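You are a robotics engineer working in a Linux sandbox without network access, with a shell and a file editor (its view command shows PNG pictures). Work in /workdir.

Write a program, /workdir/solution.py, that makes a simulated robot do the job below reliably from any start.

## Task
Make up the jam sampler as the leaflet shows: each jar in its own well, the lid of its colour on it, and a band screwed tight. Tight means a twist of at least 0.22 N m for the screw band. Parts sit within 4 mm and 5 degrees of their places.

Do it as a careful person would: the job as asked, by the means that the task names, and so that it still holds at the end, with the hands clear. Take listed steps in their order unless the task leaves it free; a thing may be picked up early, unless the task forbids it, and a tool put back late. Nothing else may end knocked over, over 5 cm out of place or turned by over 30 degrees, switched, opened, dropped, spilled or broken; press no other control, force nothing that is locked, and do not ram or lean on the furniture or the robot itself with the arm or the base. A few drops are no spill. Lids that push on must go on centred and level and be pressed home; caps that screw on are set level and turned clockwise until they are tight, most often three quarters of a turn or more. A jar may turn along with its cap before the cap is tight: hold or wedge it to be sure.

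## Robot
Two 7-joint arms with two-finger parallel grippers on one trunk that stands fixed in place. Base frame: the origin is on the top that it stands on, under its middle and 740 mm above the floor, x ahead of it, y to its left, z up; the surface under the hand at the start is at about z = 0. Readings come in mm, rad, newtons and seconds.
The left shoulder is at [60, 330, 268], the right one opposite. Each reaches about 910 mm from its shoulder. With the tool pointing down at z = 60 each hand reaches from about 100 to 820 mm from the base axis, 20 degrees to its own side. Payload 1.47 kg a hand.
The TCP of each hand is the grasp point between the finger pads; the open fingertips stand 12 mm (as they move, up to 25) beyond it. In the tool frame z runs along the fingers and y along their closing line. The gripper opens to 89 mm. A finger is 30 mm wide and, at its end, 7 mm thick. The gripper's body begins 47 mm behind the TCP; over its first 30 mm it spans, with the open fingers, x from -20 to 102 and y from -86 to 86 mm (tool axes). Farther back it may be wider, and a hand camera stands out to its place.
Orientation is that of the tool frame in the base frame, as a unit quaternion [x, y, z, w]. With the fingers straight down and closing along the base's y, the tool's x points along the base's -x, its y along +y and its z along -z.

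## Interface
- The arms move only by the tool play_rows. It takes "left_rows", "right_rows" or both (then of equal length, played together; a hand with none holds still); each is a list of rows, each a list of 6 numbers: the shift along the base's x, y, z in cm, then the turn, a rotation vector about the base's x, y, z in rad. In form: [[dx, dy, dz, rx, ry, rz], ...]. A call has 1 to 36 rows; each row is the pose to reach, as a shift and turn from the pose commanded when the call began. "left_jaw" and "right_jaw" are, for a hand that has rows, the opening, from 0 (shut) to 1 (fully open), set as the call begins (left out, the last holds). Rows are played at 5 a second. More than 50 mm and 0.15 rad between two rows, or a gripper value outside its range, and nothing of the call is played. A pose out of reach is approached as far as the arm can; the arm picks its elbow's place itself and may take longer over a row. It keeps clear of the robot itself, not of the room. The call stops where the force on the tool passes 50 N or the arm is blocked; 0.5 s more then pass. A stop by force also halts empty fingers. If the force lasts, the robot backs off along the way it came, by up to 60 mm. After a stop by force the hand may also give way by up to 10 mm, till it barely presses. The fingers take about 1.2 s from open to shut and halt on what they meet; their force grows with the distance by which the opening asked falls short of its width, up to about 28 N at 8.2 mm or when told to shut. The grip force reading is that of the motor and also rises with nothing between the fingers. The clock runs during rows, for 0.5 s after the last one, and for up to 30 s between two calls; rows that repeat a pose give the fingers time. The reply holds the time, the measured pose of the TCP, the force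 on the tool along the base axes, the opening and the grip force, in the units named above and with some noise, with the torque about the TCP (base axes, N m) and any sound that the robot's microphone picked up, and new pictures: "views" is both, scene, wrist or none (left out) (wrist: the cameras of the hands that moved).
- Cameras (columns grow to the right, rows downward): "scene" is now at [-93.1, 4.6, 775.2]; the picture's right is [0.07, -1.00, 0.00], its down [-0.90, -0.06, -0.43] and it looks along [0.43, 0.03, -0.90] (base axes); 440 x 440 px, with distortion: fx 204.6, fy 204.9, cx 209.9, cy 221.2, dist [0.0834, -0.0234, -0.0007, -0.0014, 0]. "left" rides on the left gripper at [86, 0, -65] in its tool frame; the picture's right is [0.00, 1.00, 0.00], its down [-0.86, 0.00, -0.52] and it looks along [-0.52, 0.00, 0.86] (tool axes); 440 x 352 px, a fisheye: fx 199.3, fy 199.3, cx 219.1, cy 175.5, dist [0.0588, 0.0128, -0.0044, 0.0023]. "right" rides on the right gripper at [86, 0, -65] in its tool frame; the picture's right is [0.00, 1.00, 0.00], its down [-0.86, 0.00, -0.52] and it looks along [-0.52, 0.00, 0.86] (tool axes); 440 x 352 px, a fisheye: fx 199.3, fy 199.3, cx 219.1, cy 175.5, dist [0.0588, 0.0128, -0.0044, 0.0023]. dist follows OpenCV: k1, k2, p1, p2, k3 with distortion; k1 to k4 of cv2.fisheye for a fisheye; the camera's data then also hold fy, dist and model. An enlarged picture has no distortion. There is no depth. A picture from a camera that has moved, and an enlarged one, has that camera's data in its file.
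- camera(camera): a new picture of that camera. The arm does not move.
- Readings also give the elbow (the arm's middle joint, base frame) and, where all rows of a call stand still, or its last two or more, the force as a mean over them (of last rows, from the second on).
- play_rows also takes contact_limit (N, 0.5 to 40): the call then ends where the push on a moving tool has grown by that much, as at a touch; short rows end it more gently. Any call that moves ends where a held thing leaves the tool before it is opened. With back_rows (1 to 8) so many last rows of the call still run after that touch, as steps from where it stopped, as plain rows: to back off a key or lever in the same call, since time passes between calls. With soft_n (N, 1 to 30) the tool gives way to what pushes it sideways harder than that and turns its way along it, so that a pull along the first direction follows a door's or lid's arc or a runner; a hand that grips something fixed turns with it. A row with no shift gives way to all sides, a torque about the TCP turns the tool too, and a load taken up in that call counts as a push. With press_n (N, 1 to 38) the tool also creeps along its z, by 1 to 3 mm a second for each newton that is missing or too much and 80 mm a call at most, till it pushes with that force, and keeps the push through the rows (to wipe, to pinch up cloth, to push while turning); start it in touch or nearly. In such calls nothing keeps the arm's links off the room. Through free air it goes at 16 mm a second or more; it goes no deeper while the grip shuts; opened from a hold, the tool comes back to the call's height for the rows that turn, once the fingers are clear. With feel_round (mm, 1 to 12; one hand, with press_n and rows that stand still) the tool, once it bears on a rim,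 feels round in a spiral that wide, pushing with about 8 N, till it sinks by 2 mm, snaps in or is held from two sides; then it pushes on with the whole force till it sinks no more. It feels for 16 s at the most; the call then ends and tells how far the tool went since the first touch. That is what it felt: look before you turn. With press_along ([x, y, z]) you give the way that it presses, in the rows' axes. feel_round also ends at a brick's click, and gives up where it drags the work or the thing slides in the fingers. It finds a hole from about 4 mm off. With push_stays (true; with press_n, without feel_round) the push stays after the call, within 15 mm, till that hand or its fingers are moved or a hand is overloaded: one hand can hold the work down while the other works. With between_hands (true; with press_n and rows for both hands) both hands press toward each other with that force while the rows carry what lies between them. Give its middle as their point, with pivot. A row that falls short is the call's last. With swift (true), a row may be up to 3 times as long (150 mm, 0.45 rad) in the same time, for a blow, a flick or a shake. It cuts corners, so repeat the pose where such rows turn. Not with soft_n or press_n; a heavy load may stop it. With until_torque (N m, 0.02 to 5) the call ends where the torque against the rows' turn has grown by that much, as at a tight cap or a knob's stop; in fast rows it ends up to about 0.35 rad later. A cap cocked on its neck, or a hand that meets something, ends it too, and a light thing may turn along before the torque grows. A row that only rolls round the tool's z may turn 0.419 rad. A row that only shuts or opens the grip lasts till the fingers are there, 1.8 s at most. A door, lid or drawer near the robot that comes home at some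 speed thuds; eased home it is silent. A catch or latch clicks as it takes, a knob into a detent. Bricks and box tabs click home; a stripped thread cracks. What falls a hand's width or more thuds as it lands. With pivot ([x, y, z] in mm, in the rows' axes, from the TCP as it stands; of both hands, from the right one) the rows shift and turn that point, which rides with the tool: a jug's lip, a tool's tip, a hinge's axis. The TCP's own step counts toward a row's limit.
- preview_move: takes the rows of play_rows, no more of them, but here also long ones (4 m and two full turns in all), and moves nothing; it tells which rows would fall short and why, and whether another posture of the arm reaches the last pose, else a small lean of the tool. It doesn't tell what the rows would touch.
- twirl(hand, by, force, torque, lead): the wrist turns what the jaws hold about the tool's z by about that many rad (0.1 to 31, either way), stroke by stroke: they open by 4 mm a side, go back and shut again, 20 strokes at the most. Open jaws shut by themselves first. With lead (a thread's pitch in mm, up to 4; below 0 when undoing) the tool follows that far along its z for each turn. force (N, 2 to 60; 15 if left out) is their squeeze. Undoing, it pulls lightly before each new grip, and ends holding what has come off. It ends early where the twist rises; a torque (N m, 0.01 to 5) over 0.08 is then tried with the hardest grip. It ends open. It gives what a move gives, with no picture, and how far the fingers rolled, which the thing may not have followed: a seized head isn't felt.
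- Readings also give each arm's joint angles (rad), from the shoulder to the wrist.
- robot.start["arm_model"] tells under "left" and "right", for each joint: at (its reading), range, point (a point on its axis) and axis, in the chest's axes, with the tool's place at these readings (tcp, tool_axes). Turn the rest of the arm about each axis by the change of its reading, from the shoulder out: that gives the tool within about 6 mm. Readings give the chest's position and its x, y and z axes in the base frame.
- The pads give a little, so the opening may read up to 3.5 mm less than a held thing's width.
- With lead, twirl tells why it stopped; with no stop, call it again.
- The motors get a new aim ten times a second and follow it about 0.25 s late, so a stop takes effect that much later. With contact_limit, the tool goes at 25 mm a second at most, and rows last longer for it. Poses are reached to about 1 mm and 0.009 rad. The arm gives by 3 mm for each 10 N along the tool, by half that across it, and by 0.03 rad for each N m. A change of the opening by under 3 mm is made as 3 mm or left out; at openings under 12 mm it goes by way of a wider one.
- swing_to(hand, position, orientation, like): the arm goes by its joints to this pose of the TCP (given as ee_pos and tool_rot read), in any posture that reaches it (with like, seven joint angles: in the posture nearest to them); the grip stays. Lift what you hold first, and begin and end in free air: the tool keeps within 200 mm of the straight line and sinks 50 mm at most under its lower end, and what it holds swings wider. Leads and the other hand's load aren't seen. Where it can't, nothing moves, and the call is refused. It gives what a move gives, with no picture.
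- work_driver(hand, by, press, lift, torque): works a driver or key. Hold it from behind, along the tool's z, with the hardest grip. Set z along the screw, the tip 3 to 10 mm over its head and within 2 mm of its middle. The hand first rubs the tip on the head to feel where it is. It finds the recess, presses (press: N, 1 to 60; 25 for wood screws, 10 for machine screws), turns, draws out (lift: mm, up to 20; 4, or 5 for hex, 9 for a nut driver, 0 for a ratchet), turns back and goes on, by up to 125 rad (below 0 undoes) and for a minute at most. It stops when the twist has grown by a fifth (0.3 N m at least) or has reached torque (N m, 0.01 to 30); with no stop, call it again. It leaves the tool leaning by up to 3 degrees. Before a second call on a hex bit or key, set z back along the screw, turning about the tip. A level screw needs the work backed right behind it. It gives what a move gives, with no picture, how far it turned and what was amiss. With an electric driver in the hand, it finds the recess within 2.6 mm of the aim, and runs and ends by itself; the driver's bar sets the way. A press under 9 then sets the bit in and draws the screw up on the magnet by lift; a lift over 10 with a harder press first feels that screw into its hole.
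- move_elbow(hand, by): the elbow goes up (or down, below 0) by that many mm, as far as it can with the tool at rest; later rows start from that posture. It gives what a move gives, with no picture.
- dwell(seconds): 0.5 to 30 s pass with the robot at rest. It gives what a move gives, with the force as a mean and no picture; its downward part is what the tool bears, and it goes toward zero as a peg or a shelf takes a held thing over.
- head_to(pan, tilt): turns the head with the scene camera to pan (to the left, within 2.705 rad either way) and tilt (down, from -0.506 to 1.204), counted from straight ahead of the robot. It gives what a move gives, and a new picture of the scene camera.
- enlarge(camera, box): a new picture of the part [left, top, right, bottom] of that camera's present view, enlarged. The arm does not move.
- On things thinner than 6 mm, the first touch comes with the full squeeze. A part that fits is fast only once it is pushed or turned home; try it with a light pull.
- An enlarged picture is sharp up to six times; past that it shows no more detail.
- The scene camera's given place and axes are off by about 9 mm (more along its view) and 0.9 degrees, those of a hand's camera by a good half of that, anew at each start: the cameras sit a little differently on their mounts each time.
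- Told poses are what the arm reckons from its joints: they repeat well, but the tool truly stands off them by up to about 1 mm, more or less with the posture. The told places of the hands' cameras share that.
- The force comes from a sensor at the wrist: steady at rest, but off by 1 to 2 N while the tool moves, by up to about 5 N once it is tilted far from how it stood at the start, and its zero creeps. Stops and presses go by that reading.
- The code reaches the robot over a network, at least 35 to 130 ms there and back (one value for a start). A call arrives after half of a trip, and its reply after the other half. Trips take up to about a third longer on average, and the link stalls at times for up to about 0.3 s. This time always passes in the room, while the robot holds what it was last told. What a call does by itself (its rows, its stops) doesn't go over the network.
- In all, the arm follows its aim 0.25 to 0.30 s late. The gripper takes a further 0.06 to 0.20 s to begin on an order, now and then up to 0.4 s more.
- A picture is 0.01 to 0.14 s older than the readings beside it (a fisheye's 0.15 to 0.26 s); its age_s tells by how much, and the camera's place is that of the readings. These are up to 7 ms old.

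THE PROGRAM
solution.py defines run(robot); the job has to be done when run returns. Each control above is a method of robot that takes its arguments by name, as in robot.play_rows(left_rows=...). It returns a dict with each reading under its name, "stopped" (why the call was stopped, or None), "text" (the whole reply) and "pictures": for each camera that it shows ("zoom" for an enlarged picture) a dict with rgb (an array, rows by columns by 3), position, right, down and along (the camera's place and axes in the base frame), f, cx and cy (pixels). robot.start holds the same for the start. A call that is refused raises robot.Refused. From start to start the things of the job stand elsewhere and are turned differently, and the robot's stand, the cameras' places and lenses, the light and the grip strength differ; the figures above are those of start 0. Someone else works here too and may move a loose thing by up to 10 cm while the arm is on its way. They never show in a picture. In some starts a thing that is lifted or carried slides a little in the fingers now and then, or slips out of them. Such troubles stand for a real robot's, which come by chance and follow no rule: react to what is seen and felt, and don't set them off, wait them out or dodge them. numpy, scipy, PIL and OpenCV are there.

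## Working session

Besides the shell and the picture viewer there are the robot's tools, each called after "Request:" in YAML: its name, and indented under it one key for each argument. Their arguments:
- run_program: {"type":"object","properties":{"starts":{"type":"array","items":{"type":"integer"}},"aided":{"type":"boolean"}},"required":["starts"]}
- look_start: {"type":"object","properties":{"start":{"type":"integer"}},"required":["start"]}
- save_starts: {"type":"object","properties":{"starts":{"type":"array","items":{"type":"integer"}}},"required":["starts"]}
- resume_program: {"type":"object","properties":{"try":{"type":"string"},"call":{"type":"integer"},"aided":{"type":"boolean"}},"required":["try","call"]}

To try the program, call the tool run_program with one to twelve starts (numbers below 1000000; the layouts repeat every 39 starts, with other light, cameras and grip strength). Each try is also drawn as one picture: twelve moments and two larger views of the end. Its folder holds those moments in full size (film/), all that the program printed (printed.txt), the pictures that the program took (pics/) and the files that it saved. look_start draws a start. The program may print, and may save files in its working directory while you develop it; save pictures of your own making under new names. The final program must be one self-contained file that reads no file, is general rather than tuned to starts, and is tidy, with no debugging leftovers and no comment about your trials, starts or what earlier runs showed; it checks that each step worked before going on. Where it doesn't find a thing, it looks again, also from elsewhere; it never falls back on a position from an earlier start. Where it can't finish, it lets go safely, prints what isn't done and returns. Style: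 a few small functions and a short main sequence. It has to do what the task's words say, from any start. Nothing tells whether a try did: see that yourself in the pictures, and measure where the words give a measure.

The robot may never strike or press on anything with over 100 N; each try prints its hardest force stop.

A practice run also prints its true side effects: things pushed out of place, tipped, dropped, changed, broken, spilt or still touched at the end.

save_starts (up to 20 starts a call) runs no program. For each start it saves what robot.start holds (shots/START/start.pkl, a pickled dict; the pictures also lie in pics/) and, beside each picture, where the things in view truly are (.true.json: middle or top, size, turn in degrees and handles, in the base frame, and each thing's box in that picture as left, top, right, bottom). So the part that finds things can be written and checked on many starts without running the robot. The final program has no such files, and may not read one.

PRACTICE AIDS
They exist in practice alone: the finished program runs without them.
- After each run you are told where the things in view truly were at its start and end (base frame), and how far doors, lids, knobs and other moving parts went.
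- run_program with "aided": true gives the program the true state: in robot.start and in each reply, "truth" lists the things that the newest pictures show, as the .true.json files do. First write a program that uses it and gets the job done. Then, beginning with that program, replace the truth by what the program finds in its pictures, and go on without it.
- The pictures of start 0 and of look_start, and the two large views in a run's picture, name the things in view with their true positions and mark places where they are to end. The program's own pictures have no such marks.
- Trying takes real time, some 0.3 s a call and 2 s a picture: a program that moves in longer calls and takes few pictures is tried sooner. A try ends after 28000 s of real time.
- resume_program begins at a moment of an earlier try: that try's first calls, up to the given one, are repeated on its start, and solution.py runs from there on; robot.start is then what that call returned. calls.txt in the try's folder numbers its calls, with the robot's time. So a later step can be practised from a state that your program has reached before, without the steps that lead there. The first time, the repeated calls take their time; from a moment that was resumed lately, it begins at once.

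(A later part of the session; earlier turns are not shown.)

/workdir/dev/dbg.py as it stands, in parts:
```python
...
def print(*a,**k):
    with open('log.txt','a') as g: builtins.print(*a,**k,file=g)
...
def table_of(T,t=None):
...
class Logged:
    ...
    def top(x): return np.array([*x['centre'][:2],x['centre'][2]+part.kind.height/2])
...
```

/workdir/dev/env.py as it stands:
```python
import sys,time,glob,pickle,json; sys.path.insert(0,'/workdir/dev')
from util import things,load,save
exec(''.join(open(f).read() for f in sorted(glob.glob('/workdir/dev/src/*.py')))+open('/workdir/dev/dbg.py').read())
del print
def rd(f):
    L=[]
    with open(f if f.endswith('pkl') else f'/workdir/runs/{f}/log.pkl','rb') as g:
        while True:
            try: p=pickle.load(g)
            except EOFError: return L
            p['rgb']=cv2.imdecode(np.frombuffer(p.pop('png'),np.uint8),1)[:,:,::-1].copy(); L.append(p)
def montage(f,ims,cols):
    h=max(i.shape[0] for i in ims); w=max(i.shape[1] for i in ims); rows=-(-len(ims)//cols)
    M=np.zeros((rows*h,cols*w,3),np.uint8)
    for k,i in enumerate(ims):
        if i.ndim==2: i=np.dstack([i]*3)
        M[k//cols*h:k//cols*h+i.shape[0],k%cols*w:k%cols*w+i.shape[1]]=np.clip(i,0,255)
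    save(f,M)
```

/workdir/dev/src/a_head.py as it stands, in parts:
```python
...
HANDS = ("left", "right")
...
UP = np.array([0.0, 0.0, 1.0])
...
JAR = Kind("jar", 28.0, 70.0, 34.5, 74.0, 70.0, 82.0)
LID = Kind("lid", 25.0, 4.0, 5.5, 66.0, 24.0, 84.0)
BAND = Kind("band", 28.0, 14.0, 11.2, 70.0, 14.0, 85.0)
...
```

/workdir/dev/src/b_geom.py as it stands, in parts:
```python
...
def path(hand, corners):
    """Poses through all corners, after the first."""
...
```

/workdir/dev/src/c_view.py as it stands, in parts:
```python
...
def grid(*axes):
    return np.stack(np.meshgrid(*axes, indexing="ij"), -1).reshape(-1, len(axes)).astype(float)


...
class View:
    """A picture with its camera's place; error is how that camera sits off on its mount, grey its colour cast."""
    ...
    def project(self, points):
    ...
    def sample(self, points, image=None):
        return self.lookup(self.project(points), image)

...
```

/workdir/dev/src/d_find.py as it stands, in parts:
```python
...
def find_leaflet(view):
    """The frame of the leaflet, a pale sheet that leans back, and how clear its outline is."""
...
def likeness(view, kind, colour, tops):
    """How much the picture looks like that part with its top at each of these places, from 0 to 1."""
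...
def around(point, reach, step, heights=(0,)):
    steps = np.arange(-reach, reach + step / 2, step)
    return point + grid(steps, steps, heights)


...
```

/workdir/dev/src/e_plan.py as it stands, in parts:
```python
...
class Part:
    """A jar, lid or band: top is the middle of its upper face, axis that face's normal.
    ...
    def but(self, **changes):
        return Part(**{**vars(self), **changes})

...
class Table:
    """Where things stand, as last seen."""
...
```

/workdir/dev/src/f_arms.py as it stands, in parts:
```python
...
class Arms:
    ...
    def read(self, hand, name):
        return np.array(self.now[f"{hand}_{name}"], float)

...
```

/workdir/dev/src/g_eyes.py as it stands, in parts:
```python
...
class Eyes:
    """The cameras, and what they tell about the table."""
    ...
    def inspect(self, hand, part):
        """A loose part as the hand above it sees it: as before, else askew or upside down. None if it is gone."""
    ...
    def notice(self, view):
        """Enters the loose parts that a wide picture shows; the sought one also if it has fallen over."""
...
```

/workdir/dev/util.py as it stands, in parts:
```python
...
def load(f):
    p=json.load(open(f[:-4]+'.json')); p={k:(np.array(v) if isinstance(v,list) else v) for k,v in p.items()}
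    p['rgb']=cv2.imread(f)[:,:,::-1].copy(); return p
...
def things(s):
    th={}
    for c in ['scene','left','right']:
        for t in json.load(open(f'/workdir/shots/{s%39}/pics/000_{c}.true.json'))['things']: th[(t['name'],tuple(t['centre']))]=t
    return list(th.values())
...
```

```bash
cd /workdir; awk '/===== lid orange/{f=1} f' runs/036_start17/log.txt | grep -v '^  #' | cut -c1-200 | head -90
```

```text
===== lid orange
plan right [ 283.3 -337.4   24.1  -40.    15. ]
locate lid orange [ 283.4 -337.5    4. ] 1.00 [6.  0.1 0. ] [ 0. -0.] 0.35 
locate lid orange [ 283.4 -337.5    4. ] 0.11 
locate lid orange [ 283.4 -337.5    4. ] 1.00 [14.5 -4.6 20.4] [ 0.1 -0. ] 1.00 
===== lid orange
plan right [ 297.9 -342.1   41.4  -30.     0. ]
locate lid orange [ 297.9 -342.1   24.4] 0.76 [-0.2 -0.1  0. ] [ 0.1 -0. ] 1.00 
gripped [ 4. -0. -0.] 0.85 
handed False 
===== lid orange
plan right [ 293.4 -338.4   21.    30.     0. ]
locate lid orange [ 293.4 -338.4    4. ] 1.00 [-2.6 -9.5  0. ] [0. 0.] 0.33 
locate lid orange [ 293.4 -338.4    4. ] 0.03 
locate lid orange [ 293.4 -338.4    4. ] 1.00 [ 3.1 -2.6 20.9] [0.2 0.2] 1.00 
===== lid orange
plan right [ 296.5 -341.    41.9   -0.     0. ]
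locate lid orange [ 296.5 -341.    24.9] 0.84 [-0.  -0.1 -0. ] [0.2 0.2] 1.00 
gripped [ 2.7 -0.7 -0. ] 0.60 
handed False 
===== lid orange
plan right [ 288.1 -341.    24.1 -130.   -15. ]
locate lid orange [ 288.2 -340.9    4. ] 0.92 [12.7  4.1  0. ] [-0.  0.] 0.48 
locate lid orange [ 288.2 -340.9    4. ] 0.07 
locate lid orange [ 288.2 -340.9    4. ] 0.92 [ 5.1 -0.3 20.9] [0.2 0.4] 0.85 
===== lid orange
plan right [ 293.2 -341.3   45.  -130.   -15. ]
locate lid orange [ 293.3 -341.2   24.9] 0.60 [ 0.1 -0.1 -0. ] [0.2 0.4] 0.94 
gripped [ 3.6 -1.7  0. ] 0.77 
handed False 
===== lid orange
plan right [ 292.5 -342.5   24.1  -40.    15. ]
locate lid orange [ 292.7 -342.6    4. ] 0.83 [-16.8   5.5   0. ] [ 0. -0.] 0.29 
locate lid orange [ 292.7 -342.6    4. ] 0.05 
locate lid orange [ 292.7 -342.6    4. ] 0.83 [-1.7 -1.3 20.6] [ 0.1 -0.1] 1.00 
===== lid orange
plan right [ 290.8 -343.8   44.7  -30.    15. ]
locate lid orange [ 290.9 -343.9   24.6] 0.53 [ 0.  0. -0.] [ 0.1 -0.1] 1.00 
gripped [ 1.1 -0.3 -0. ] 0.79 
handed True 
held [ 1.3 -2.   0.1] [ 2.5 -0.6] 0.56 
held [ 0.1 -2.   0. ] [ 1.4 -1.4] 0.57 
locate lid red [319.   49.4  84. ] 1.00 [ 9.9 -0.1 -0. ] [-0.  0.] 1.00 
locate jar green [ 295.6 -207.6   82. ] 0.71 [11.7  0.9 -0. ] [-0. -0.] 0.72 
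follow [-10.2   1.5  -0. ] [328.9  49.3  84. ] [ 307.3 -206.6   82. ]
===== lid orange
plan left [440.6 174.6  21.   10.    0. ]
locate lid orange [440.6 174.6   4. ] 1.00 [ 0.1 -0.6 -0. ] [-0. -0.] 1.00 
gripped [ 1.4 -0.9  0. ] 0.65 
===== lid orange
plan left [440.7 174.   21.  -80.    0. ]
locate lid orange [440.7 174.    4. ] 1.00 [ 2.4 -2.  -0. ] [-0.  0.] 1.00 
gripped [ 4.4 -1.4 -0. ] 0.60 
handed False 
===== lid orange
plan left [445.  173.3  21.   40.    0. ]
locate lid orange [445.  173.3   4. ] 1.00 [-0.4  1.5 -0. ] [-0. -0.] 1.00 
gripped [ 4.1 -2.1 -0. ] 0.75 
handed False 
===== lid orange
plan left [ 443.2  174.1   21.  -110.     0. ]
locate lid orange [443.2 174.1   4. ] 1.00 [ 0.3 -1.9 -0. ] [0. 0.] 1.00 
gripped [ 7.2 -3.6 -0. ] 0.44 
Stopped: the lid could not be brought to its place. Not done: lid on the orange jar; lid on the green jar; band on the red jar; band of the red jar screwed down; band on the purple jar; band of the pu
```

```bash
cd /workdir; cat dev/pics.py; cat dev/dbg.py; ls runs/036_start38/pics | head -60; grep -v '^  #' runs/036_start17/log.txt | cut -c1-200 | head -16
```

```text
exec(open('/workdir/dev/env.py').read())
# pics.py run from to [cols scale]
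L=[p for p in rd(sys.argv[1]) if int(sys.argv[2])<=p['n']<=int(sys.argv[3])]; cols=int(sys.argv[4]) if len(sys.argv)>4 else 4; sc=float(sys.argv[5]) if len(sys.argv)>5 else 0.7
ims=[]
for p in L:
    im=cv2.resize(p['rgb'],None,fx=sc,fy=sc,interpolation=cv2.INTER_AREA); cv2.putText(im,str(p['n']),(3,14),0,0.5,(0,255,255)); ims.append(im)
montage('/workdir/view/a.png',ims,min(cols,len(ims)))

# ======== debug appendix
import time, pickle
np.set_printoptions(precision=1,suppress=True,linewidth=220)
import builtins
def print(*a,**k):
    with open('log.txt','a') as g: builtins.print(*a,**k,file=g)
FL={'strawberry':'red','grape':'purple','peach':'orange','mint':'green'}
def table_of(T,t=None):
    t=t or Table(); t.loose=[]
    for x in T:
        n=x['name']; c=x['centre']; top=[c[0],c[1],x['foot_top_z'][1]]
        if n=='jam caddy': t.caddy=np.array([c[0],c[1],np.radians(x['yaw'])])
        elif 'leaflet' in n: t.leaflet=np.array([c[0],c[1],np.radians(x['yaw'])])
        elif n.endswith('jam jar'): t.loose.append(Part(JAR,FL[n.split()[0]],top))
        elif n.endswith('flat lid'): t.loose.append(Part(LID,n.split()[0],top))
        elif n=='screw band': t.loose.append(Part(BAND,None,top))
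    return t
def deg(p): return np.r_[p[:3],np.degrees(p[3:])]
class Logged:
    def __init__(s,robot): s.r=robot; s.start=robot.start; s.Refused=robot.Refused; s.n=0; s.log=[]; s.last=robot.start; s.truth=robot.start.get('truth'); LOG[:]=[s]
    def __getattr__(s,name):
        def f(**k):
            s.n+=1; t0=time.time()
            try: r=getattr(s.r,name)(**k)
            except s.Refused as e: print('   REFUSED',name,e); raise
            if 'left_ee_pos' in r: s.last=r
            if r.get('truth'): s.truth=r['truth']
            h='left' if ('left_rows' in k or 'left' in (k.get('hand'),k.get('camera'))) else 'right'
            if name=='preview_move':
                if 'every row' not in r['text']: print(f'  #{s.n} preview',r['text'][:230])
            elif name in('play_rows','swing_to','move_elbow'):
                R=Rotation.from_quat(r[h+'_tool_rot']).as_matrix()
                o={a:b for a,b in k.items() if 'rows' not in a and a!='pivot'}
                print(f"  #{s.n} t{r['time']:.0f} {h[0]} n{len(k.get(h+'_rows',[]))}",np.array(r[h+'_ee_pos']),'%.0f/%.1f'%(np.degrees(np.arctan2(R[0,1],-R[1,1])),np.degrees(np.arctan2(-R[2,0],-R[2,2]))),'F',np.array(r[h+'_contact_force']),'Tz',r[h+'_wrist_torque'][2],'w',r[h+'_width'],'q',np.array(r[h+'_joint angles']),' '.join(f'{a[-9:]}={b:.2f}' if isinstance(b,float) else f'{a[-9:]}={b}' for a,b in o.items()),(r['stopped'] or '')[11:110])
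            if r.get('heard'): print('HEARD',r['heard'])
            if r.get('pictures'):
                for c,p in r['pictures'].items():
                    q={a:b for a,b in p.items() if a!='rgb'}; q['png']=cv2.imencode('.png',np.ascontiguousarray(p['rgb'][:,:,::-1]))[1].tobytes()
                    q.update(cam=k.get('camera',c),n=s.n,truth=r.get('truth'),tag=TAG[0],cal=ERR.get(k.get('camera')),readings={a:b for a,b in s.last.items() if a.startswith(('left_','right_','time'))})
                    with open('log.pkl','ab') as g: pickle.dump(q,g)
            return r
        return f
TAG=['']
LOG=[]
def truth(part):
    T=LOG and LOG[0].truth
    if not T: return ''
    c=[x for x in T if x['name'].endswith(part.kind.name)]
    if not c: return 'T?'
    def top(x): return np.array([*x['centre'][:2],x['centre'][2]+part.kind.height/2])
    x=min(c,key=lambda x:np.linalg.norm(top(x)-part.top))
    return f"T{top(x)-part.top} tilt {x['tilt']} yaw {x['yaw']}"
ERR={}
_run=run
def run(robot):
    import traceback
    try: _run(Logged(robot))
    except Exception: print('CRASH',traceback.format_exc()[-700:])
000_left.json
000_left.png
000_right.json
000_right.png
000_scene.json
000_scene.png
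007_scene.json
007_scene.png
009_left.json
009_left.png
011_left.json
011_left.png
014_left.json
014_left.png
016_left.json
016_left.png
019_left.json
019_left.png
023_zoom.json
023_zoom.png
028_zoom.json
028_zoom.png
033_zoom.json
033_zoom.png
040_right.json
040_right.png
043_right.json
043_right.png
045_right.json
045_right.png
048_right.json
048_right.png
050_right.json
050_right.png
055_zoom.json
055_zoom.png
060_zoom.json
060_zoom.png
065_zoom.json
065_zoom.png
070_zoom.json
070_zoom.png
075_zoom.json
075_zoom.png
080_zoom.json
080_zoom.png
088_zoom.json
088_zoom.png
094_left.json
094_left.png
096_left.json
096_left.png
099_left.json
099_left.png
101_left.json
101_left.png
103_left.json
103_left.png
108_right.json
108_right.png
calibrated left [304.3 -79.1   4.6] [-4.6 -5.2  4.2] [-0.1 -0.6 -0.2] 0.95
calibrated right [303.5 -79.3   4.6] [-2.3  0.7  0.8] [ 0.6 -0.3 -0.1] 0.95
loose jar purple [348.4 363.6  70. ] 0.81 
loose jar orange [592.9 271.6  70. ] 0.83 
loose jar red [353.6 194.4  70. ] 0.82 
loose band None [ 149.8 -129.2   14. ] 0.78 
loose band None [225.6 221.9  14. ] 0.77 
loose lid green [ 198.3 -417.    24. ] 0.62 
loose lid red [ 285.1 -428.5   24. ] 0.50 
loose band None [ 501.7 -381.7   14. ] 0.70 
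loose band None [ 433.  -266.2   14. ] 0.66 
loose lid purple [ 213.2 -327.1   24. ] 0.24 
loose jar green [467.2 -68.3  70. ] 0.81 
===== jar red
plan left [353.6 194.4  58.  -30.    0. ]
locate jar red [353.6 194.4  70. ] 1.00 [-3.  -2.8 -0. ] [-0.  0.] 0.98 
```

```bash
cd /workdir; cat dev/env.py; python3 dev/pics.py 036_start38 7 50 4 0.9; cp view/a.png view/b.png; python3 dev/pics.py 036_start17 7 50 4 0.9
```

```text
import sys,time,glob,pickle,json; sys.path.insert(0,'/workdir/dev')
from util import things,load,save
exec(''.join(open(f).read() for f in sorted(glob.glob('/workdir/dev/src/*.py')))+open('/workdir/dev/dbg.py').read())
del print
def rd(f):
    L=[]
    with open(f if f.endswith('pkl') else f'/workdir/runs/{f}/log.pkl','rb') as g:
        while True:
            try: p=pickle.load(g)
            except EOFError: return L
            p['rgb']=cv2.imdecode(np.frombuffer(p.pop('png'),np.uint8),1)[:,:,::-1].copy(); L.append(p)
def montage(f,ims,cols):
    h=max(i.shape[0] for i in ims); w=max(i.shape[1] for i in ims); rows=-(-len(ims)//cols)
    M=np.zeros((rows*h,cols*w,3),np.uint8)
    for k,i in enumerate(ims):
        if i.ndim==2: i=np.dstack([i]*3)
        M[k//cols*h:k//cols*h+i.shape[0],k%cols*w:k%cols*w+i.shape[1]]=np.clip(i,0,255)
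    save(f,M)
```

View /workdir/view/b.png

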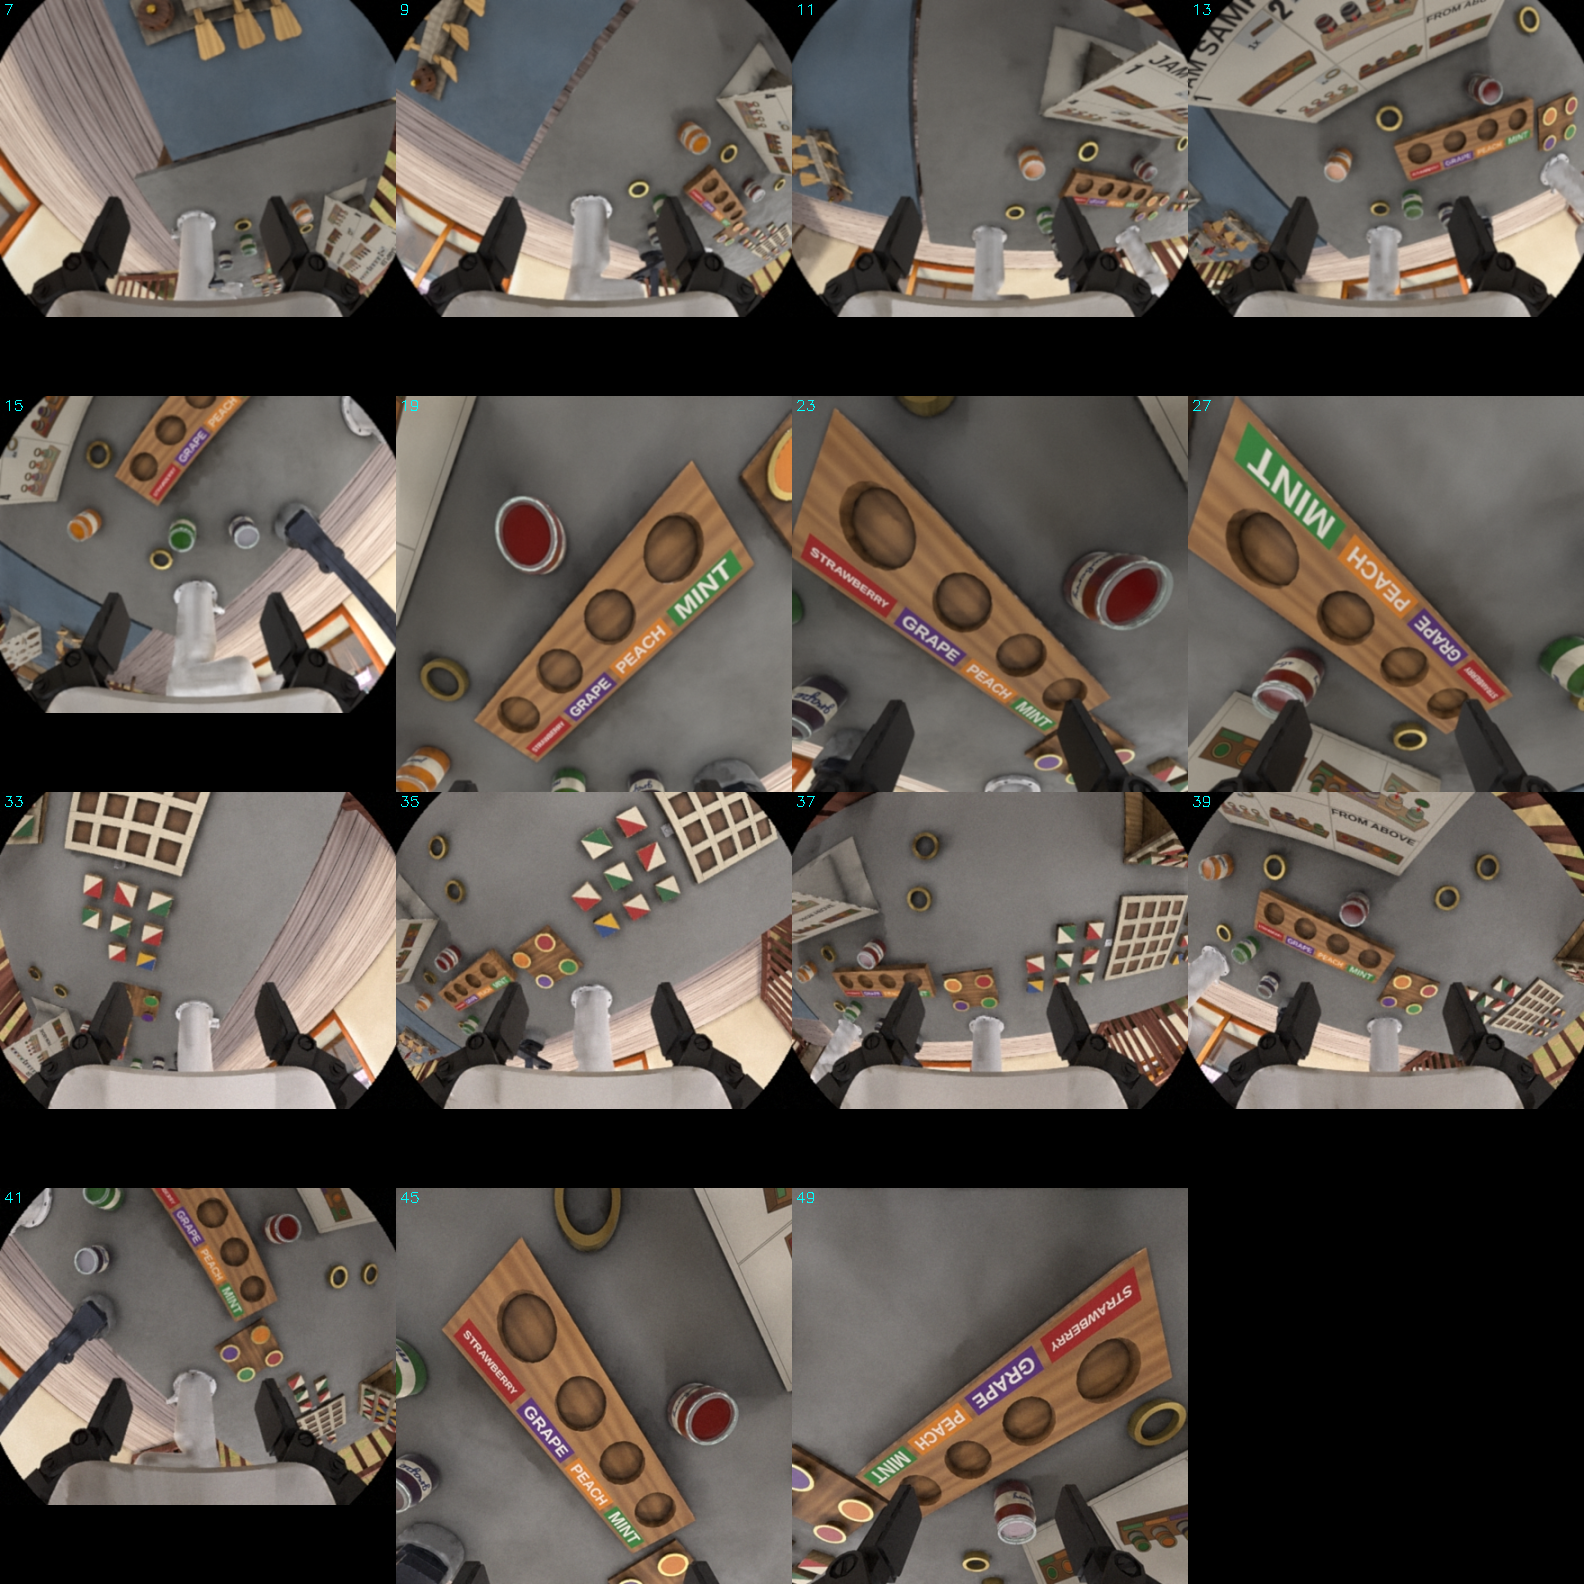

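View /workdir/view/a.png

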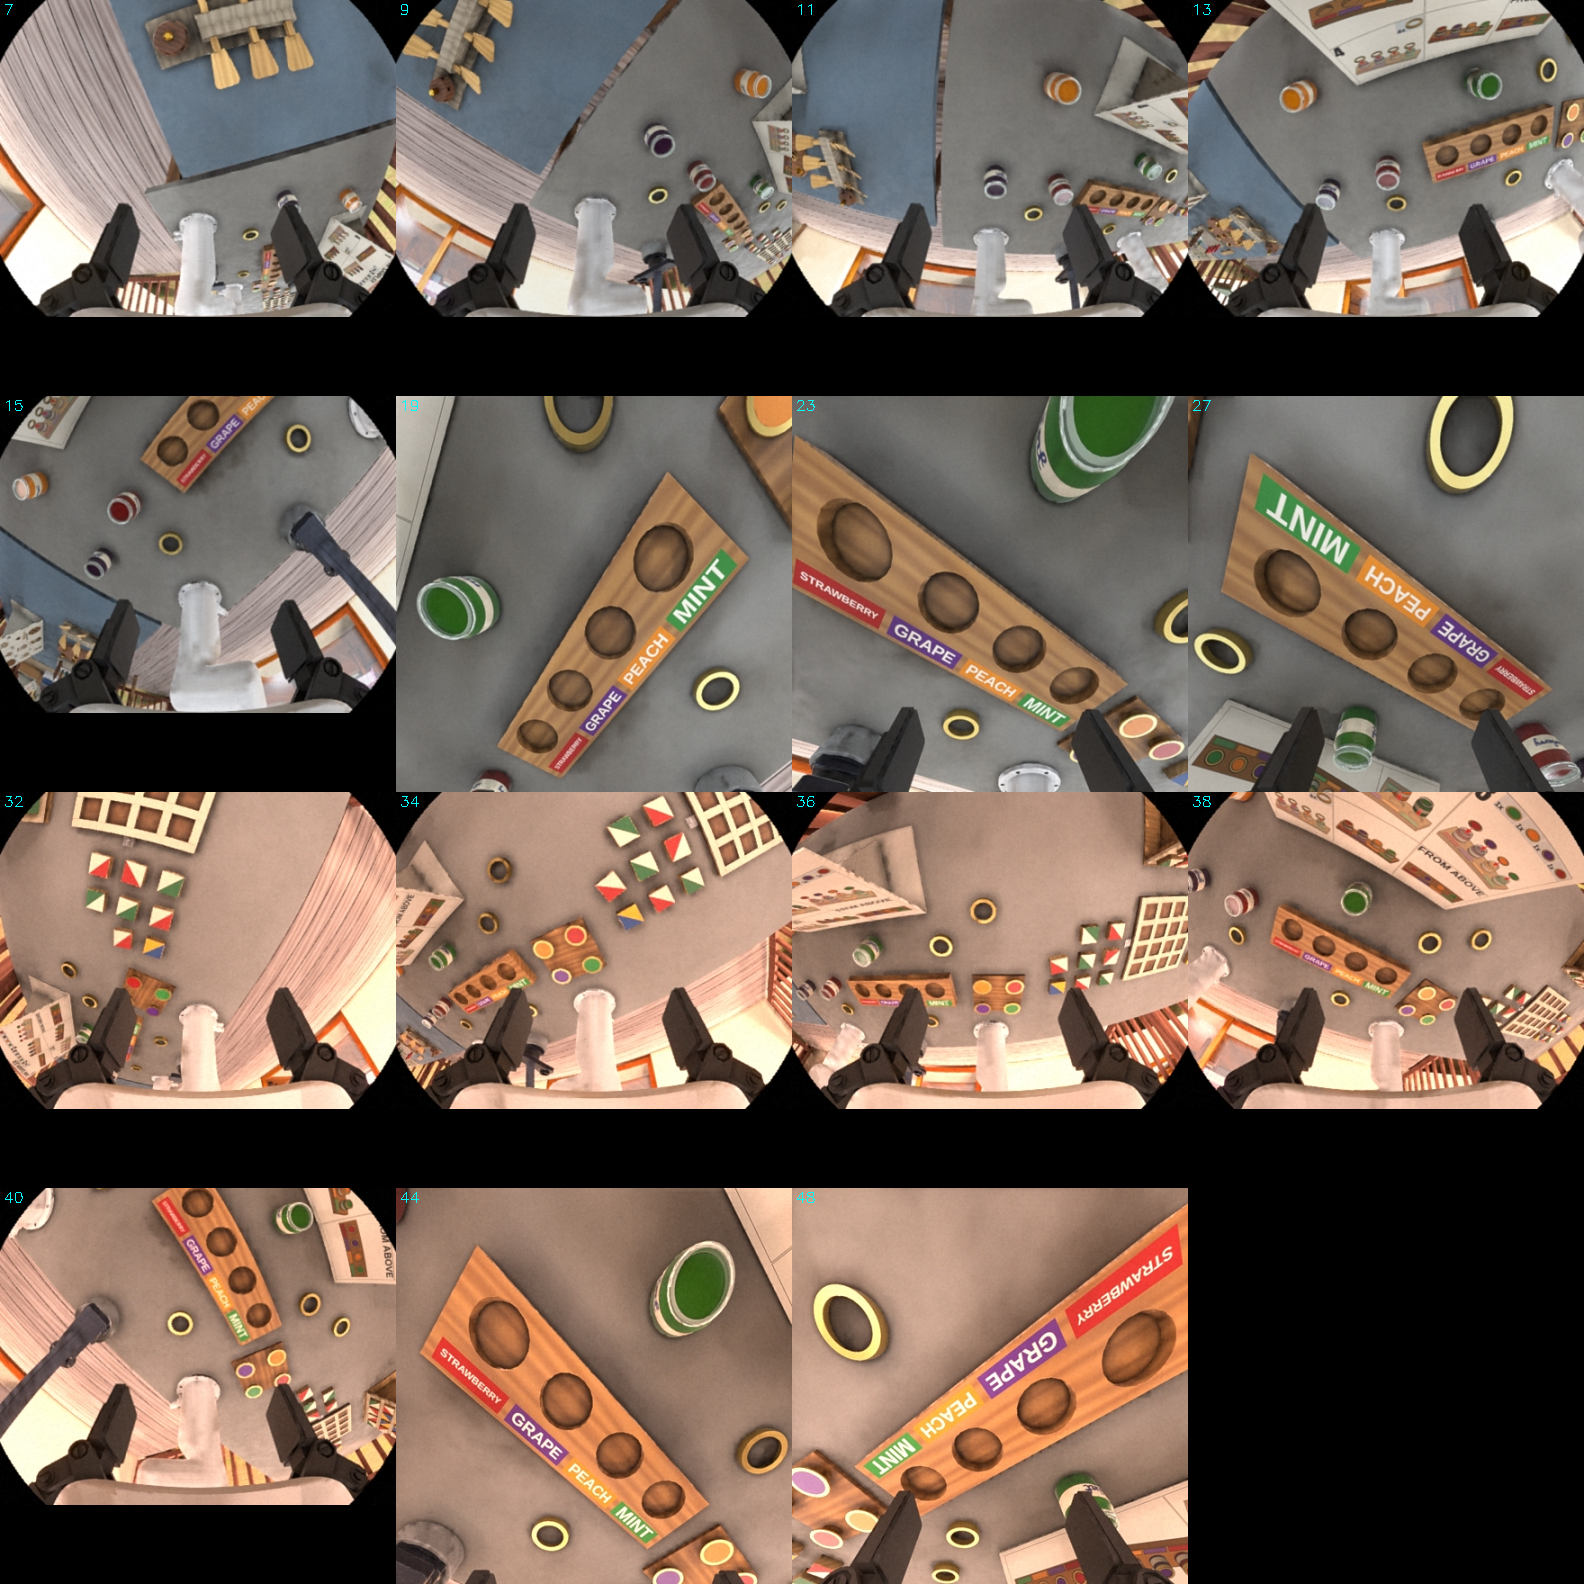

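```bash
cd /workdir; ls shots | tr '\n' ' '; echo; cat dev/util.py; cat dev/t14.py; ls runs | sed 's/_start.*//' | uniq -c | tail -14 | tr '\n' ' '; nproc; free -g | head -2; cat > dev/t20.py <<'E'
exec(open('/workdir/dev/env.py').read())
rows=[]
for d in sorted(glob.glob('/workdir/shots/*'),key=lambda s:int(s.split('/')[-1])):
    s=pickle.load(open(d+'/start.pkl','rb'))
    for c in ('left','right','scene'):
        v=View(s['pictures'][c]); col=v.sample(grid(np.arange(50, 650, 12), np.arange(-600, 600, 12), [0]))*110
        col=col[col.min(1)>np.maximum(25,0.8*col.max(1))]
        rows.append((int(d.split('/')[-1]),'lrs'.index(c[0]),np.median(col.mean(1)),*v.grey))
R=np.array(rows); np.set_printoptions(precision=2)
for k in range(3): print('lrs'[k],np.percentile(R[R[:,1]==k][:,2:],[0,5,25,50,75,95,100],axis=0).T)
H=R[R[:,1]<2]
print(H[np.argsort(-H[:,2]*H[:,3])[:6]]); print(H[np.argsort(H[:,2])[:4]])
for r in ('036_start17','036_start38'):
  for p in rd(r):
    if p['n'] in (13,38,39) and 'dist' in p:
        v=View(p); col=v.sample(grid(np.arange(50, 650, 12), np.arange(-600, 600, 12), [0]))*110
        col=col[col.min(1)>np.maximum(25,0.8*col.max(1))]; print(r,p['cam'],np.median(col.mean(1)),v.grey)
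E
python3 dev/t20.py
```

```text
0 1 10 11 12 13 14 15 16 17 18 19 2 20 21 22 23 24 25 26 27 28 29 3 30 31 32 33 34 35 36 37 38 39 4 5 6 7 8 9 
import json,cv2,numpy as np,glob,pickle
np.set_printoptions(precision=2,suppress=True,linewidth=200)
def load(f):
    p=json.load(open(f[:-4]+'.json')); p={k:(np.array(v) if isinstance(v,list) else v) for k,v in p.items()}
    p['rgb']=cv2.imread(f)[:,:,::-1].copy(); return p
def project(p,P):
    d=np.asarray(P,float)-p['position']; x,y,z=d@p['right'],d@p['down'],d@p['along']
    m=p.get('model')
    if m=='fisheye':
        r=np.hypot(x,y); t=np.arctan2(r,z); k=p['dist']; s=t*(1+k[0]*t**2+k[1]*t**4+k[2]*t**6+k[3]*t**8)/np.maximum(r,1e-9); u,v=x*s,y*s
    else:
        z=np.maximum(z,1e-3); u,v=x/z,y/z
        if m=='radial':
            k=p['dist']; r2=u*u+v*v; s=1+k[0]*r2+k[1]*r2**2+k[4]*r2**3
            u,v=u*s+2*k[2]*u*v+k[3]*(r2+2*u*u),v*s+k[2]*(r2+2*v*v)+2*k[3]*u*v
    return np.stack([p['cx']+p['f']*u,p['cy']+p.get('fy',p['f'])*v],-1)
def rect(p,c,yaw,z,hw,hh,res):
    a,b=np.meshgrid(np.arange(-hw,hw+1e-6,res),-np.arange(-hh,hh+1e-6,res))
    P=np.stack([c[0]+a*np.cos(yaw)-b*np.sin(yaw),c[1]+a*np.sin(yaw)+b*np.cos(yaw),a*0+z],-1)
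    return cv2.remap(p['rgb'],project(p,P).astype(np.float32),None,cv2.INTER_LINEAR)
def things(s):
    th={}
    for c in ['scene','left','right']:
        for t in json.load(open(f'/workdir/shots/{s%39}/pics/000_{c}.true.json'))['things']: th[(t['name'],tuple(t['centre']))]=t
    return list(th.values())
def save(f,im): cv2.imwrite(f,im[:,:,::-1])
exec(open('/workdir/dev/env.py').read())
from multiprocessing import Pool
def one(r):
    L=rd(r); out=[]
    cal={p['cam']:p['cal'] for p in L if p.get('cal')}
    if len(cal)<2 or not L[0]['truth']: return r+' skip'
    t=Table(); t.leaflet=find_leaflet(View(L[0]))[0]
    e=Eyes.__new__(Eyes); e.table=t; best={}
    for p in L:
        if 'dist' not in p or p['cam']=='scene' or not p['truth']: continue
        tt=table_of(p['truth']); t.caddy=tt.caddy if tt.caddy is not None else t.caddy
        if t.caddy is None: continue
        band=p['tag'].startswith('band')
        if p['tag'] and not band: continue
        t.filled={c:LID for c in COLOURS} if band else {}; e.sought=(BAND,None) if band else None; t.loose=[]
        e.notice(View(p,*cal[p['cam']]))
        for s in t.loose:
            d=min([np.linalg.norm((s.top-x.top)[:2]) for x in tt.loose if x.kind is s.kind and x.colour==s.colour]+[999])
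            if d>30: out.append('%s#%d %s %s %s %.2f'%('B' if band else '',p['n'],s.kind.name,s.colour,np.int32(s.top),s.score))
            elif band and s.score<0.3: out.append('ok#%d %.2f'%(p['n'],s.score))
    return r+' '+'; '.join(out[:7])+' (%d)'%len(out)
R=[r.split('/')[-2] for k in sys.argv[1:] for r in sorted(glob.glob(f'/workdir/runs/{k}_start*/log.pkl'))]
for s in Pool(2).map(one,R): print(s)
      4 023       6 024       1 025       1 026       7 027       1 028       5 029       8 030       3 031       6 032       1 033       3 034      10 035      12 036 2
               total        used        free      shared  buff/cache   available
Mem:               3           0           3           0           0           3
l [[ 90.5   91.34  99.18 111.21 118.91 125.7  138.99]
 [  0.97   1.01   1.03   1.05   1.07   1.11   1.12]
 [  0.99   0.99   1.     1.01   1.01   1.02   1.02]
 [  0.87   0.89   0.93   0.95   0.97   0.99   1.02]]
r [[ 88.24  92.24 102.63 108.65 121.6  134.66 139.7 ]
 [  0.97   0.99   1.02   1.06   1.09   1.16   1.2 ]
 [  0.97   0.99   1.     1.     1.01   1.02   1.02]
 [  0.83   0.86   0.91   0.94   0.97   1.01   1.01]]
s [[ 85.39  92.56 105.47 108.34 113.77 122.41 209.92]
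 [  1.     1.01   1.03   1.05   1.08   1.11   1.14]
 [  0.99   0.99   1.     1.     1.01   1.01   1.02]
 [  0.87   0.89   0.92   0.94   0.97   0.99   1.  ]]
[[ 17.     1.   130.8    1.2    0.97   0.83]
 [  5.     1.   139.7    1.09   1.     0.91]
 [ 21.     1.   130.46   1.1    1.     0.91]
 [ 34.     0.   132.88   1.07   0.99   0.93]
 [ 35.     1.   122.38   1.16   0.98   0.87]
 [  8.     0.   138.99   1.01   1.     0.98]]
[[ 9.    1.   88.24  1.06  1.02  0.92]
 [37.    1.   89.59  1.06  1.    0.94]
 [25.    0.   90.5   1.07  1.01  0.93]
 [ 0.    0.   90.82  1.12  1.    0.89]]
036_start17 left 123.68465 [1.02 1.01 0.97]
036_start17 right 133.52643 [1.2  0.97 0.83]
036_start38 left 104.52503 [1.03 1.01 0.96]
036_start38 right 109.2011 [1.04 1.   0.96]
```

```bash
cd /workdir; cat > dev/mkset.py <<'E'
exec(open('/workdir/dev/env.py').read())
# collects the first-survey wide pictures and first close looks of all whole runs -> dev/set/*.pkl
import os,re
os.makedirs('/workdir/dev/set',exist_ok=True); seen=set()
for f in sorted(glob.glob('/workdir/runs/0*_start*/log.pkl'),reverse=True):
    r=f.split('/')[-2]; s=int(re.findall(r'start(\d+)',r)[0])
    if s in seen or os.path.exists(f'/workdir/dev/set/{s}.pkl'): continue
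    L=rd(r); cal={p['cam']:p['cal'] for p in L if p.get('cal')}
    W=[p for p in L if 'dist' in p and p['cam']!='scene' and not p['tag']]
    if len(cal)<2 or len(W)<10: continue
    t=table_of(things(s)); parts=[]
    for x in t.loose:
        if all(np.linalg.norm(x.top-y.top)>5 for y in parts): parts.append(x)
    Z=[]
    for i,x in enumerate(parts):
        for p in L:
            if 'dist' in p or not p['tag'].startswith(x.kind.name) or p['readings'][p['cam']+'_width']<62: continue
            ee=np.array(p['readings'][p['cam']+'_ee_pos'])
            if np.hypot(*(ee-x.top)[:2])<14 and 115<ee[2]<140: Z.append((i,p)); break
    seen.add(s)
    pickle.dump(dict(W=W[:10],Z=Z,cal=cal,caddy=t.caddy,leaflet=t.leaflet if t.leaflet is not None else find_leaflet(View(L[0]))[0],parts=[(x.kind.name,x.colour,x.top) for x in parts]),open(f'/workdir/dev/set/{s}.pkl','wb'))
    print(s,len(parts),len(Z),end='; ')
E
python3 dev/mkset.py; ls dev/set | wc -l
```

```text
38 12 1; 36 12 12; 32 12 12; 31 12 12; 28 12 12; 26 12 12; 25 12 12; 23 12 12; 22 12 12; 21 12 12; 19 12 12; 17 12 7; 94 12 12; 93 12 12; 92 12 12; 91 12 12; 90 12 12; 89 12 12; 86 12 12; 83 12 12; 112 12 12; 105 12 12; 50 12 0; 48 12 0; 46 12 0; 73 12 12; 47 12 3; 44 12 6; 52 12 0; 74 12 3; 7 12 12; 35 12 12; 34 12 12; 33 12 12; 3 12 12; 6 12 12; 0 12 12; 24 12 12; 10 12 12; 39
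```

```bash
cd /workdir; cp -r dev/src dev/src_036; cat > dev/bench.py <<'E'
exec(open('/workdir/dev/env.py').read())
import builtins
from multiprocessing import Pool
say=builtins.print
def print(*a,**k): pass
KIND={'jar':JAR,'lid':LID,'band':BAND}
def level(v):
    col=v.sample(grid(np.arange(50, 650, 12), np.arange(-600, 600, 12), [0]))*110
    return np.median(col[col.min(1)>np.maximum(25,0.8*col.max(1))].mean(1))
# name: table level, cast, extra blur, extra grain
AUG={'as':None,'hot':(140,(1.2,.97,.83),0,0),'bright':(150,(1.03,1,.97),0.5,0),'cold':(140,(.93,1,1.07),0,2),'dim':(80,(1.1,1,.9),0.7,4)}
def aug(p,grey,lev,a):
    if not AUG[a]: return p
    L,cast,blur,grain=AUG[a]; im=p['rgb'].astype(np.float32)
    g=np.float32(np.array(cast)/grey*L/lev); im=np.where(im>=253,np.maximum(im*g,im*min(1,g.max())),im*g)
    if blur: im=cv2.GaussianBlur(im,(0,0),blur)
    im=im+np.random.default_rng(p['n']).normal(0,grain,im.shape)*(im.max(-1,keepdims=True)>3)
    return {**p,'rgb':np.clip(im,0,255).astype(np.uint8)}
def case(s,a):
    D=pickle.load(open(f'/workdir/dev/set/{s}.pkl','rb'))
    lev={c:np.median([level(View(p,*D['cal'][c])) for p in D['W'] if p['cam']==c][1:4]) for c in HANDS if any(p['cam']==c for p in D['W'])}
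    grey={}; W=[]
    for p in D['W']:
        c=p['cam']; v=View(aug(p,D['cal'][c][1],lev[c],a),D['cal'][c][0],grey.get(c)); grey[c]=v.grey; W.append(v)
    Z=[(i,View(aug(p,D['cal'][p['cam']][1],lev[p['cam']],a),D['cal'][p['cam']][0],grey[p['cam']])) for i,p in D['Z'] if p['cam'] in lev]
    t=Table(); t.caddy,t.leaflet=D['caddy'],D['leaflet']
    e=Eyes.__new__(Eyes); e.table=t; e.sought=None; e.patience=0
    return e,W,Z,[Part(KIND[k],c,top) for k,c,top in D['parts']]
STARTS=sorted(int(f.split('/')[-1][:-4]) for f in glob.glob('/workdir/dev/set/*.pkl'))
def wide(sa):
    e,W,Z,parts=case(*sa); out=[]
    for v in W: e.notice(v)
    for x in parts:
        m=[y for y in e.table.loose if y.kind is x.kind and y.colour==x.colour and np.linalg.norm(y.top-x.top)<16]
        out.append((sa[0],f'{x.kind.name} {x.colour}',m[0].score if m else 0))
    for y in e.table.loose:
        if not any(y.kind is x.kind and y.colour==x.colour and np.linalg.norm(y.top-x.top)<16 for x in parts): out.append((sa[0],'FALSE',f'{y.kind.name} {y.colour} {np.int32(y.top[:2])} {y.score:.2f}'))
    return out
def close(sa):
    e,W,Z,parts=case(*sa); out=[]
    for i,v in Z:
        x=parts[i]; e.close_on=lambda *a,**k:v
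        y=e.inspect('left',x.but(top=x.top+[3,-2,0]))
        ok=y and not y.fallen and np.linalg.norm(y.top-x.top)<3
        out.append((sa[0],f'{x.kind.name} {x.colour}',y.score if ok else 0))
        if y and not ok: out.append((sa[0],'FALSE',f'{x.kind.name} {x.colour} {y.top-x.top} {y.fallen} {y.score:.2f}'))
    return out
if __name__=='__main__':
  for a in sys.argv[2:]:
    R=sum(Pool(2).map(globals()[sys.argv[1]],[(s,a) for s in STARTS]),[]); say('==',a)
    for k in sorted({r[1] for r in R}):
        if k=='FALSE': say(k,[(r[0],r[2]) for r in R if r[1]==k][:14]); continue
        S=sorted((r[2],r[0]) for r in R if r[1]==k); say(f'{k:12s} n{len(S)} med {S[len(S)//2][0]:.2f} low',' '.join(f'{s}:{q:.2f}' for q,s in S[:7]))
E
time python3 dev/bench.py wide as hot; time python3 dev/bench.py close as hot
```

```text
== as
FALSE [(46, 'jar purple [488 544] 0.47')]
band None    n156 med 0.77 low 33:0.23 0:0.29 0:0.30 92:0.36 90:0.39 33:0.45 19:0.45
jar green    n39 med 0.80 low 10:0.40 47:0.64 89:0.71 50:0.71 86:0.73 105:0.73 23:0.74
jar orange   n39 med 0.81 low 23:0.41 6:0.50 3:0.51 92:0.72 36:0.72 44:0.72 83:0.76
jar purple   n39 med 0.79 low 25:0.00 26:0.00 38:0.00 46:0.00 3:0.39 90:0.42 93:0.44
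jar red      n39 med 0.81 low 28:0.00 33:0.45 93:0.62 10:0.66 0:0.67 94:0.77 31:0.78
lid green    n39 med 0.73 low 52:0.47 26:0.50 38:0.51 50:0.56 22:0.61 25:0.61 24:0.61
lid orange   n39 med 0.72 low 17:0.00 86:0.39 23:0.48 48:0.56 34:0.56 28:0.60 36:0.60
lid purple   n39 med 0.70 low 17:0.24 90:0.32 6:0.43 22:0.44 21:0.50 28:0.56 86:0.57
lid red      n39 med 0.51 low 38:0.30 52:0.35 28:0.39 73:0.41 24:0.43 26:0.44 92:0.44
== hot
FALSE [(0, 'band None [  81 -177] 0.21'), (3, 'lid orange [249  25] 0.30'), (19, 'band None [ 113 -119] 0.24'), (23, 'jar purple [439  20] 0.45'), (26, 'lid orange [430 102] 0.30'), (32, 'lid orange [239 965] 0.39'), (46, 'jar purple [487 546] 0.47'), (47, 'lid orange [234 961] 0.42'), (52, 'lid orange [311 355] 0.53'), (91, 'lid orange [309 353] 0.35'), (92, 'band None [154 -29] 0.27'), (93, 'lid orange [238 962] 0.49'), (93, 'band None [161 -14] 0.26')]
band None    n156 med 0.69 low 0:0.00 7:0.00 19:0.00 33:0.00 46:0.00 92:0.00 93:0.00
jar green    n39 med 0.80 low 10:0.41 23:0.60 47:0.64 50:0.71 105:0.73 73:0.76 34:0.77
jar orange   n39 med 0.81 low 3:0.42 6:0.46 23:0.47 36:0.50 92:0.61 44:0.72 83:0.76
jar purple   n39 med 0.79 low 23:0.00 25:0.00 26:0.00 38:0.00 46:0.00 93:0.36 3:0.38
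jar red      n39 med 0.81 low 28:0.27 33:0.49 93:0.67 0:0.69 10:0.72 94:0.77 31:0.78
lid green    n39 med 0.72 low 52:0.48 26:0.49 50:0.50 22:0.54 38:0.56 24:0.60 94:0.60
lid orange   n39 med 0.46 low 3:0.00 17:0.00 26:0.00 32:0.00 47:0.00 52:0.00 73:0.00
lid purple   n39 med 0.69 low 17:0.24 90:0.28 93:0.44 6:0.47 21:0.47 22:0.50 86:0.52
lid red      n39 med 0.51 low 38:0.28 52:0.34 28:0.39 73:0.39 24:0.40 112:0.43 93:0.43
== as
FALSE [(17, 'lid orange [-0.3 -0.3  0.6] True 1.00'), (44, 'lid purple [-0.8  2.9 -0. ] False 1.00'), (86, 'lid orange [-0.5 -0.   0.8] True 1.00')]
band None    n120 med 1.00 low 0:0.97 7:0.97 34:0.97 93:0.97 7:0.99 19:0.99 21:0.99
jar green    n32 med 0.94 low 17:0.86 94:0.86 19:0.88 0:0.90 23:0.90 90:0.90 92:0.90
jar orange   n34 med 0.95 low 32:0.00 94:0.82 92:0.86 93:0.86 105:0.86 22:0.88 24:0.88
jar purple   n34 med 0.97 low 93:0.86 23:0.90 33:0.90 3:0.91 19:0.92 35:0.92 74:0.93
jar red      n35 med 0.96 low 38:0.91 90:0.91 23:0.93 33:0.93 112:0.93 47:0.94 73:0.94
lid green    n30 med 1.00 low 24:0.99 0:1.00 3:1.00 6:1.00 7:1.00 10:1.00 19:1.00
lid orange   n31 med 1.00 low 17:0.00 86:0.00 0:1.00 3:1.00 6:1.00 7:1.00 10:1.00
lid purple   n32 med 1.00 low 44:0.00 0:1.00 3:1.00 6:1.00 7:1.00 10:1.00 17:1.00
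lid red      n32 med 1.00 low 44:0.00 0:1.00 3:1.00 6:1.00 7:1.00 10:1.00 17:1.00
== hot
FALSE [(0, 'lid orange [0.5 0.8 0.8] True 1.00'), (3, 'lid orange [0.4 0.2 0.9] True 1.00'), (6, 'lid orange [-0.1 -0.8  1. ] True 1.00'), (10, 'lid orange [0.3 0.  0.6] True 1.00'), (17, 'lid orange [-0.3 -0.3  0.6] True 1.00'), (21, 'lid orange [-0.3 -0.5  0.8] True 1.00'), (22, 'lid orange [-0.4 -0.4  0.7] True 1.00'), (26, 'lid orange [0.5 0.  1.2] True 1.00'), (31, 'lid orange [-0.   0.3  0.5] True 1.00'), (32, 'lid orange [-0.6 -0.2  0.2] True 1.00'), (33, 'lid orange [-0.1  0.4  0.7] True 1.00'), (44, 'lid purple [-0.8  2.9 -0. ] False 1.00'), (73, 'lid orange [0.2 0.4 0.8] True 1.00'), (83, 'lid orange [ 0.7 -0.3  0.7] True 1.00')]
band None    n120 med 1.00 low 0:0.00 3:0.00 6:0.00 10:0.00 22:0.00 28:0.00 33:0.00
jar green    n32 med 0.94 low 17:0.86 94:0.86 32:0.89 0:0.90 19:0.90 90:0.90 92:0.90
jar orange   n34 med 0.95 low 32:0.00 94:0.82 92:0.84 93:0.86 105:0.86 24:0.88 22:0.89
jar purple   n34 med 0.97 low 3:0.85 93:0.88 19:0.90 23:0.91 33:0.91 36:0.92 35:0.93
jar red      n35 med 0.96 low 38:0.91 90:0.91 47:0.92 86:0.92 23:0.93 33:0.93 112:0.93
lid green    n30 med 1.00 low 24:0.99 0:1.00 3:1.00 6:1.00 7:1.00 10:1.00 19:1.00
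lid orange   n31 med 0.00 low 0:0.00 3:0.00 6:0.00 10:0.00 17:0.00 21:0.00 22:0.00
lid purple   n32 med 1.00 low 44:0.00 0:1.00 3:1.00 6:1.00 7:1.00 10:1.00 17:1.00
lid red      n32 med 1.00 low 44:0.00 0:1.00 3:1.00 6:1.00 7:1.00 10:1.00 17:1.00
real	2m53.737s
user	5m31.106s
sys	0m10.308s

real	1m2.339s
user	1m52.205s
sys	0m7.462s
```

```bash
cd /workdir; cat > dev/t21.py <<'E'
__name__='x'; exec(open('/workdir/dev/bench.py').read())
ims=[]
for s,col in ((25,'purple'),(26,'purple'),(38,'purple'),(46,'purple'),(28,'red'),(10,'green'),(23,'orange')):
    e,W,Z,parts=case(s,'as'); x=[p for p in parts if p.kind is JAR and p.colour==col][0]
    W=sorted(W,key=lambda v:np.linalg.norm(v.origin-x.top))
    W=[v for v in W if np.all((v.project(x.top)>25)&(v.project(x.top)<[415,300]))][:5]
    for v in W:
        u=np.int32(v.project(x.top-25*UP)); c=v.picture['rgb'][u[1]-28:u[1]+28,u[0]-28:u[0]+28]
        im=cv2.resize(c,(196,196),interpolation=cv2.INTER_CUBIC)
        cv2.putText(im,'%d %.2f'%(s,likeness(v,JAR,col,around(x.top,6,1.5)).max()),(3,14),0,0.5,(0,255,255)); ims.append(im)
    ims+=[np.zeros((196,196,3),np.uint8)]*(5-len(W))
montage('/workdir/view/a.png',ims,5)
E
python3 dev/t21.py
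```

```text
(no output)
```

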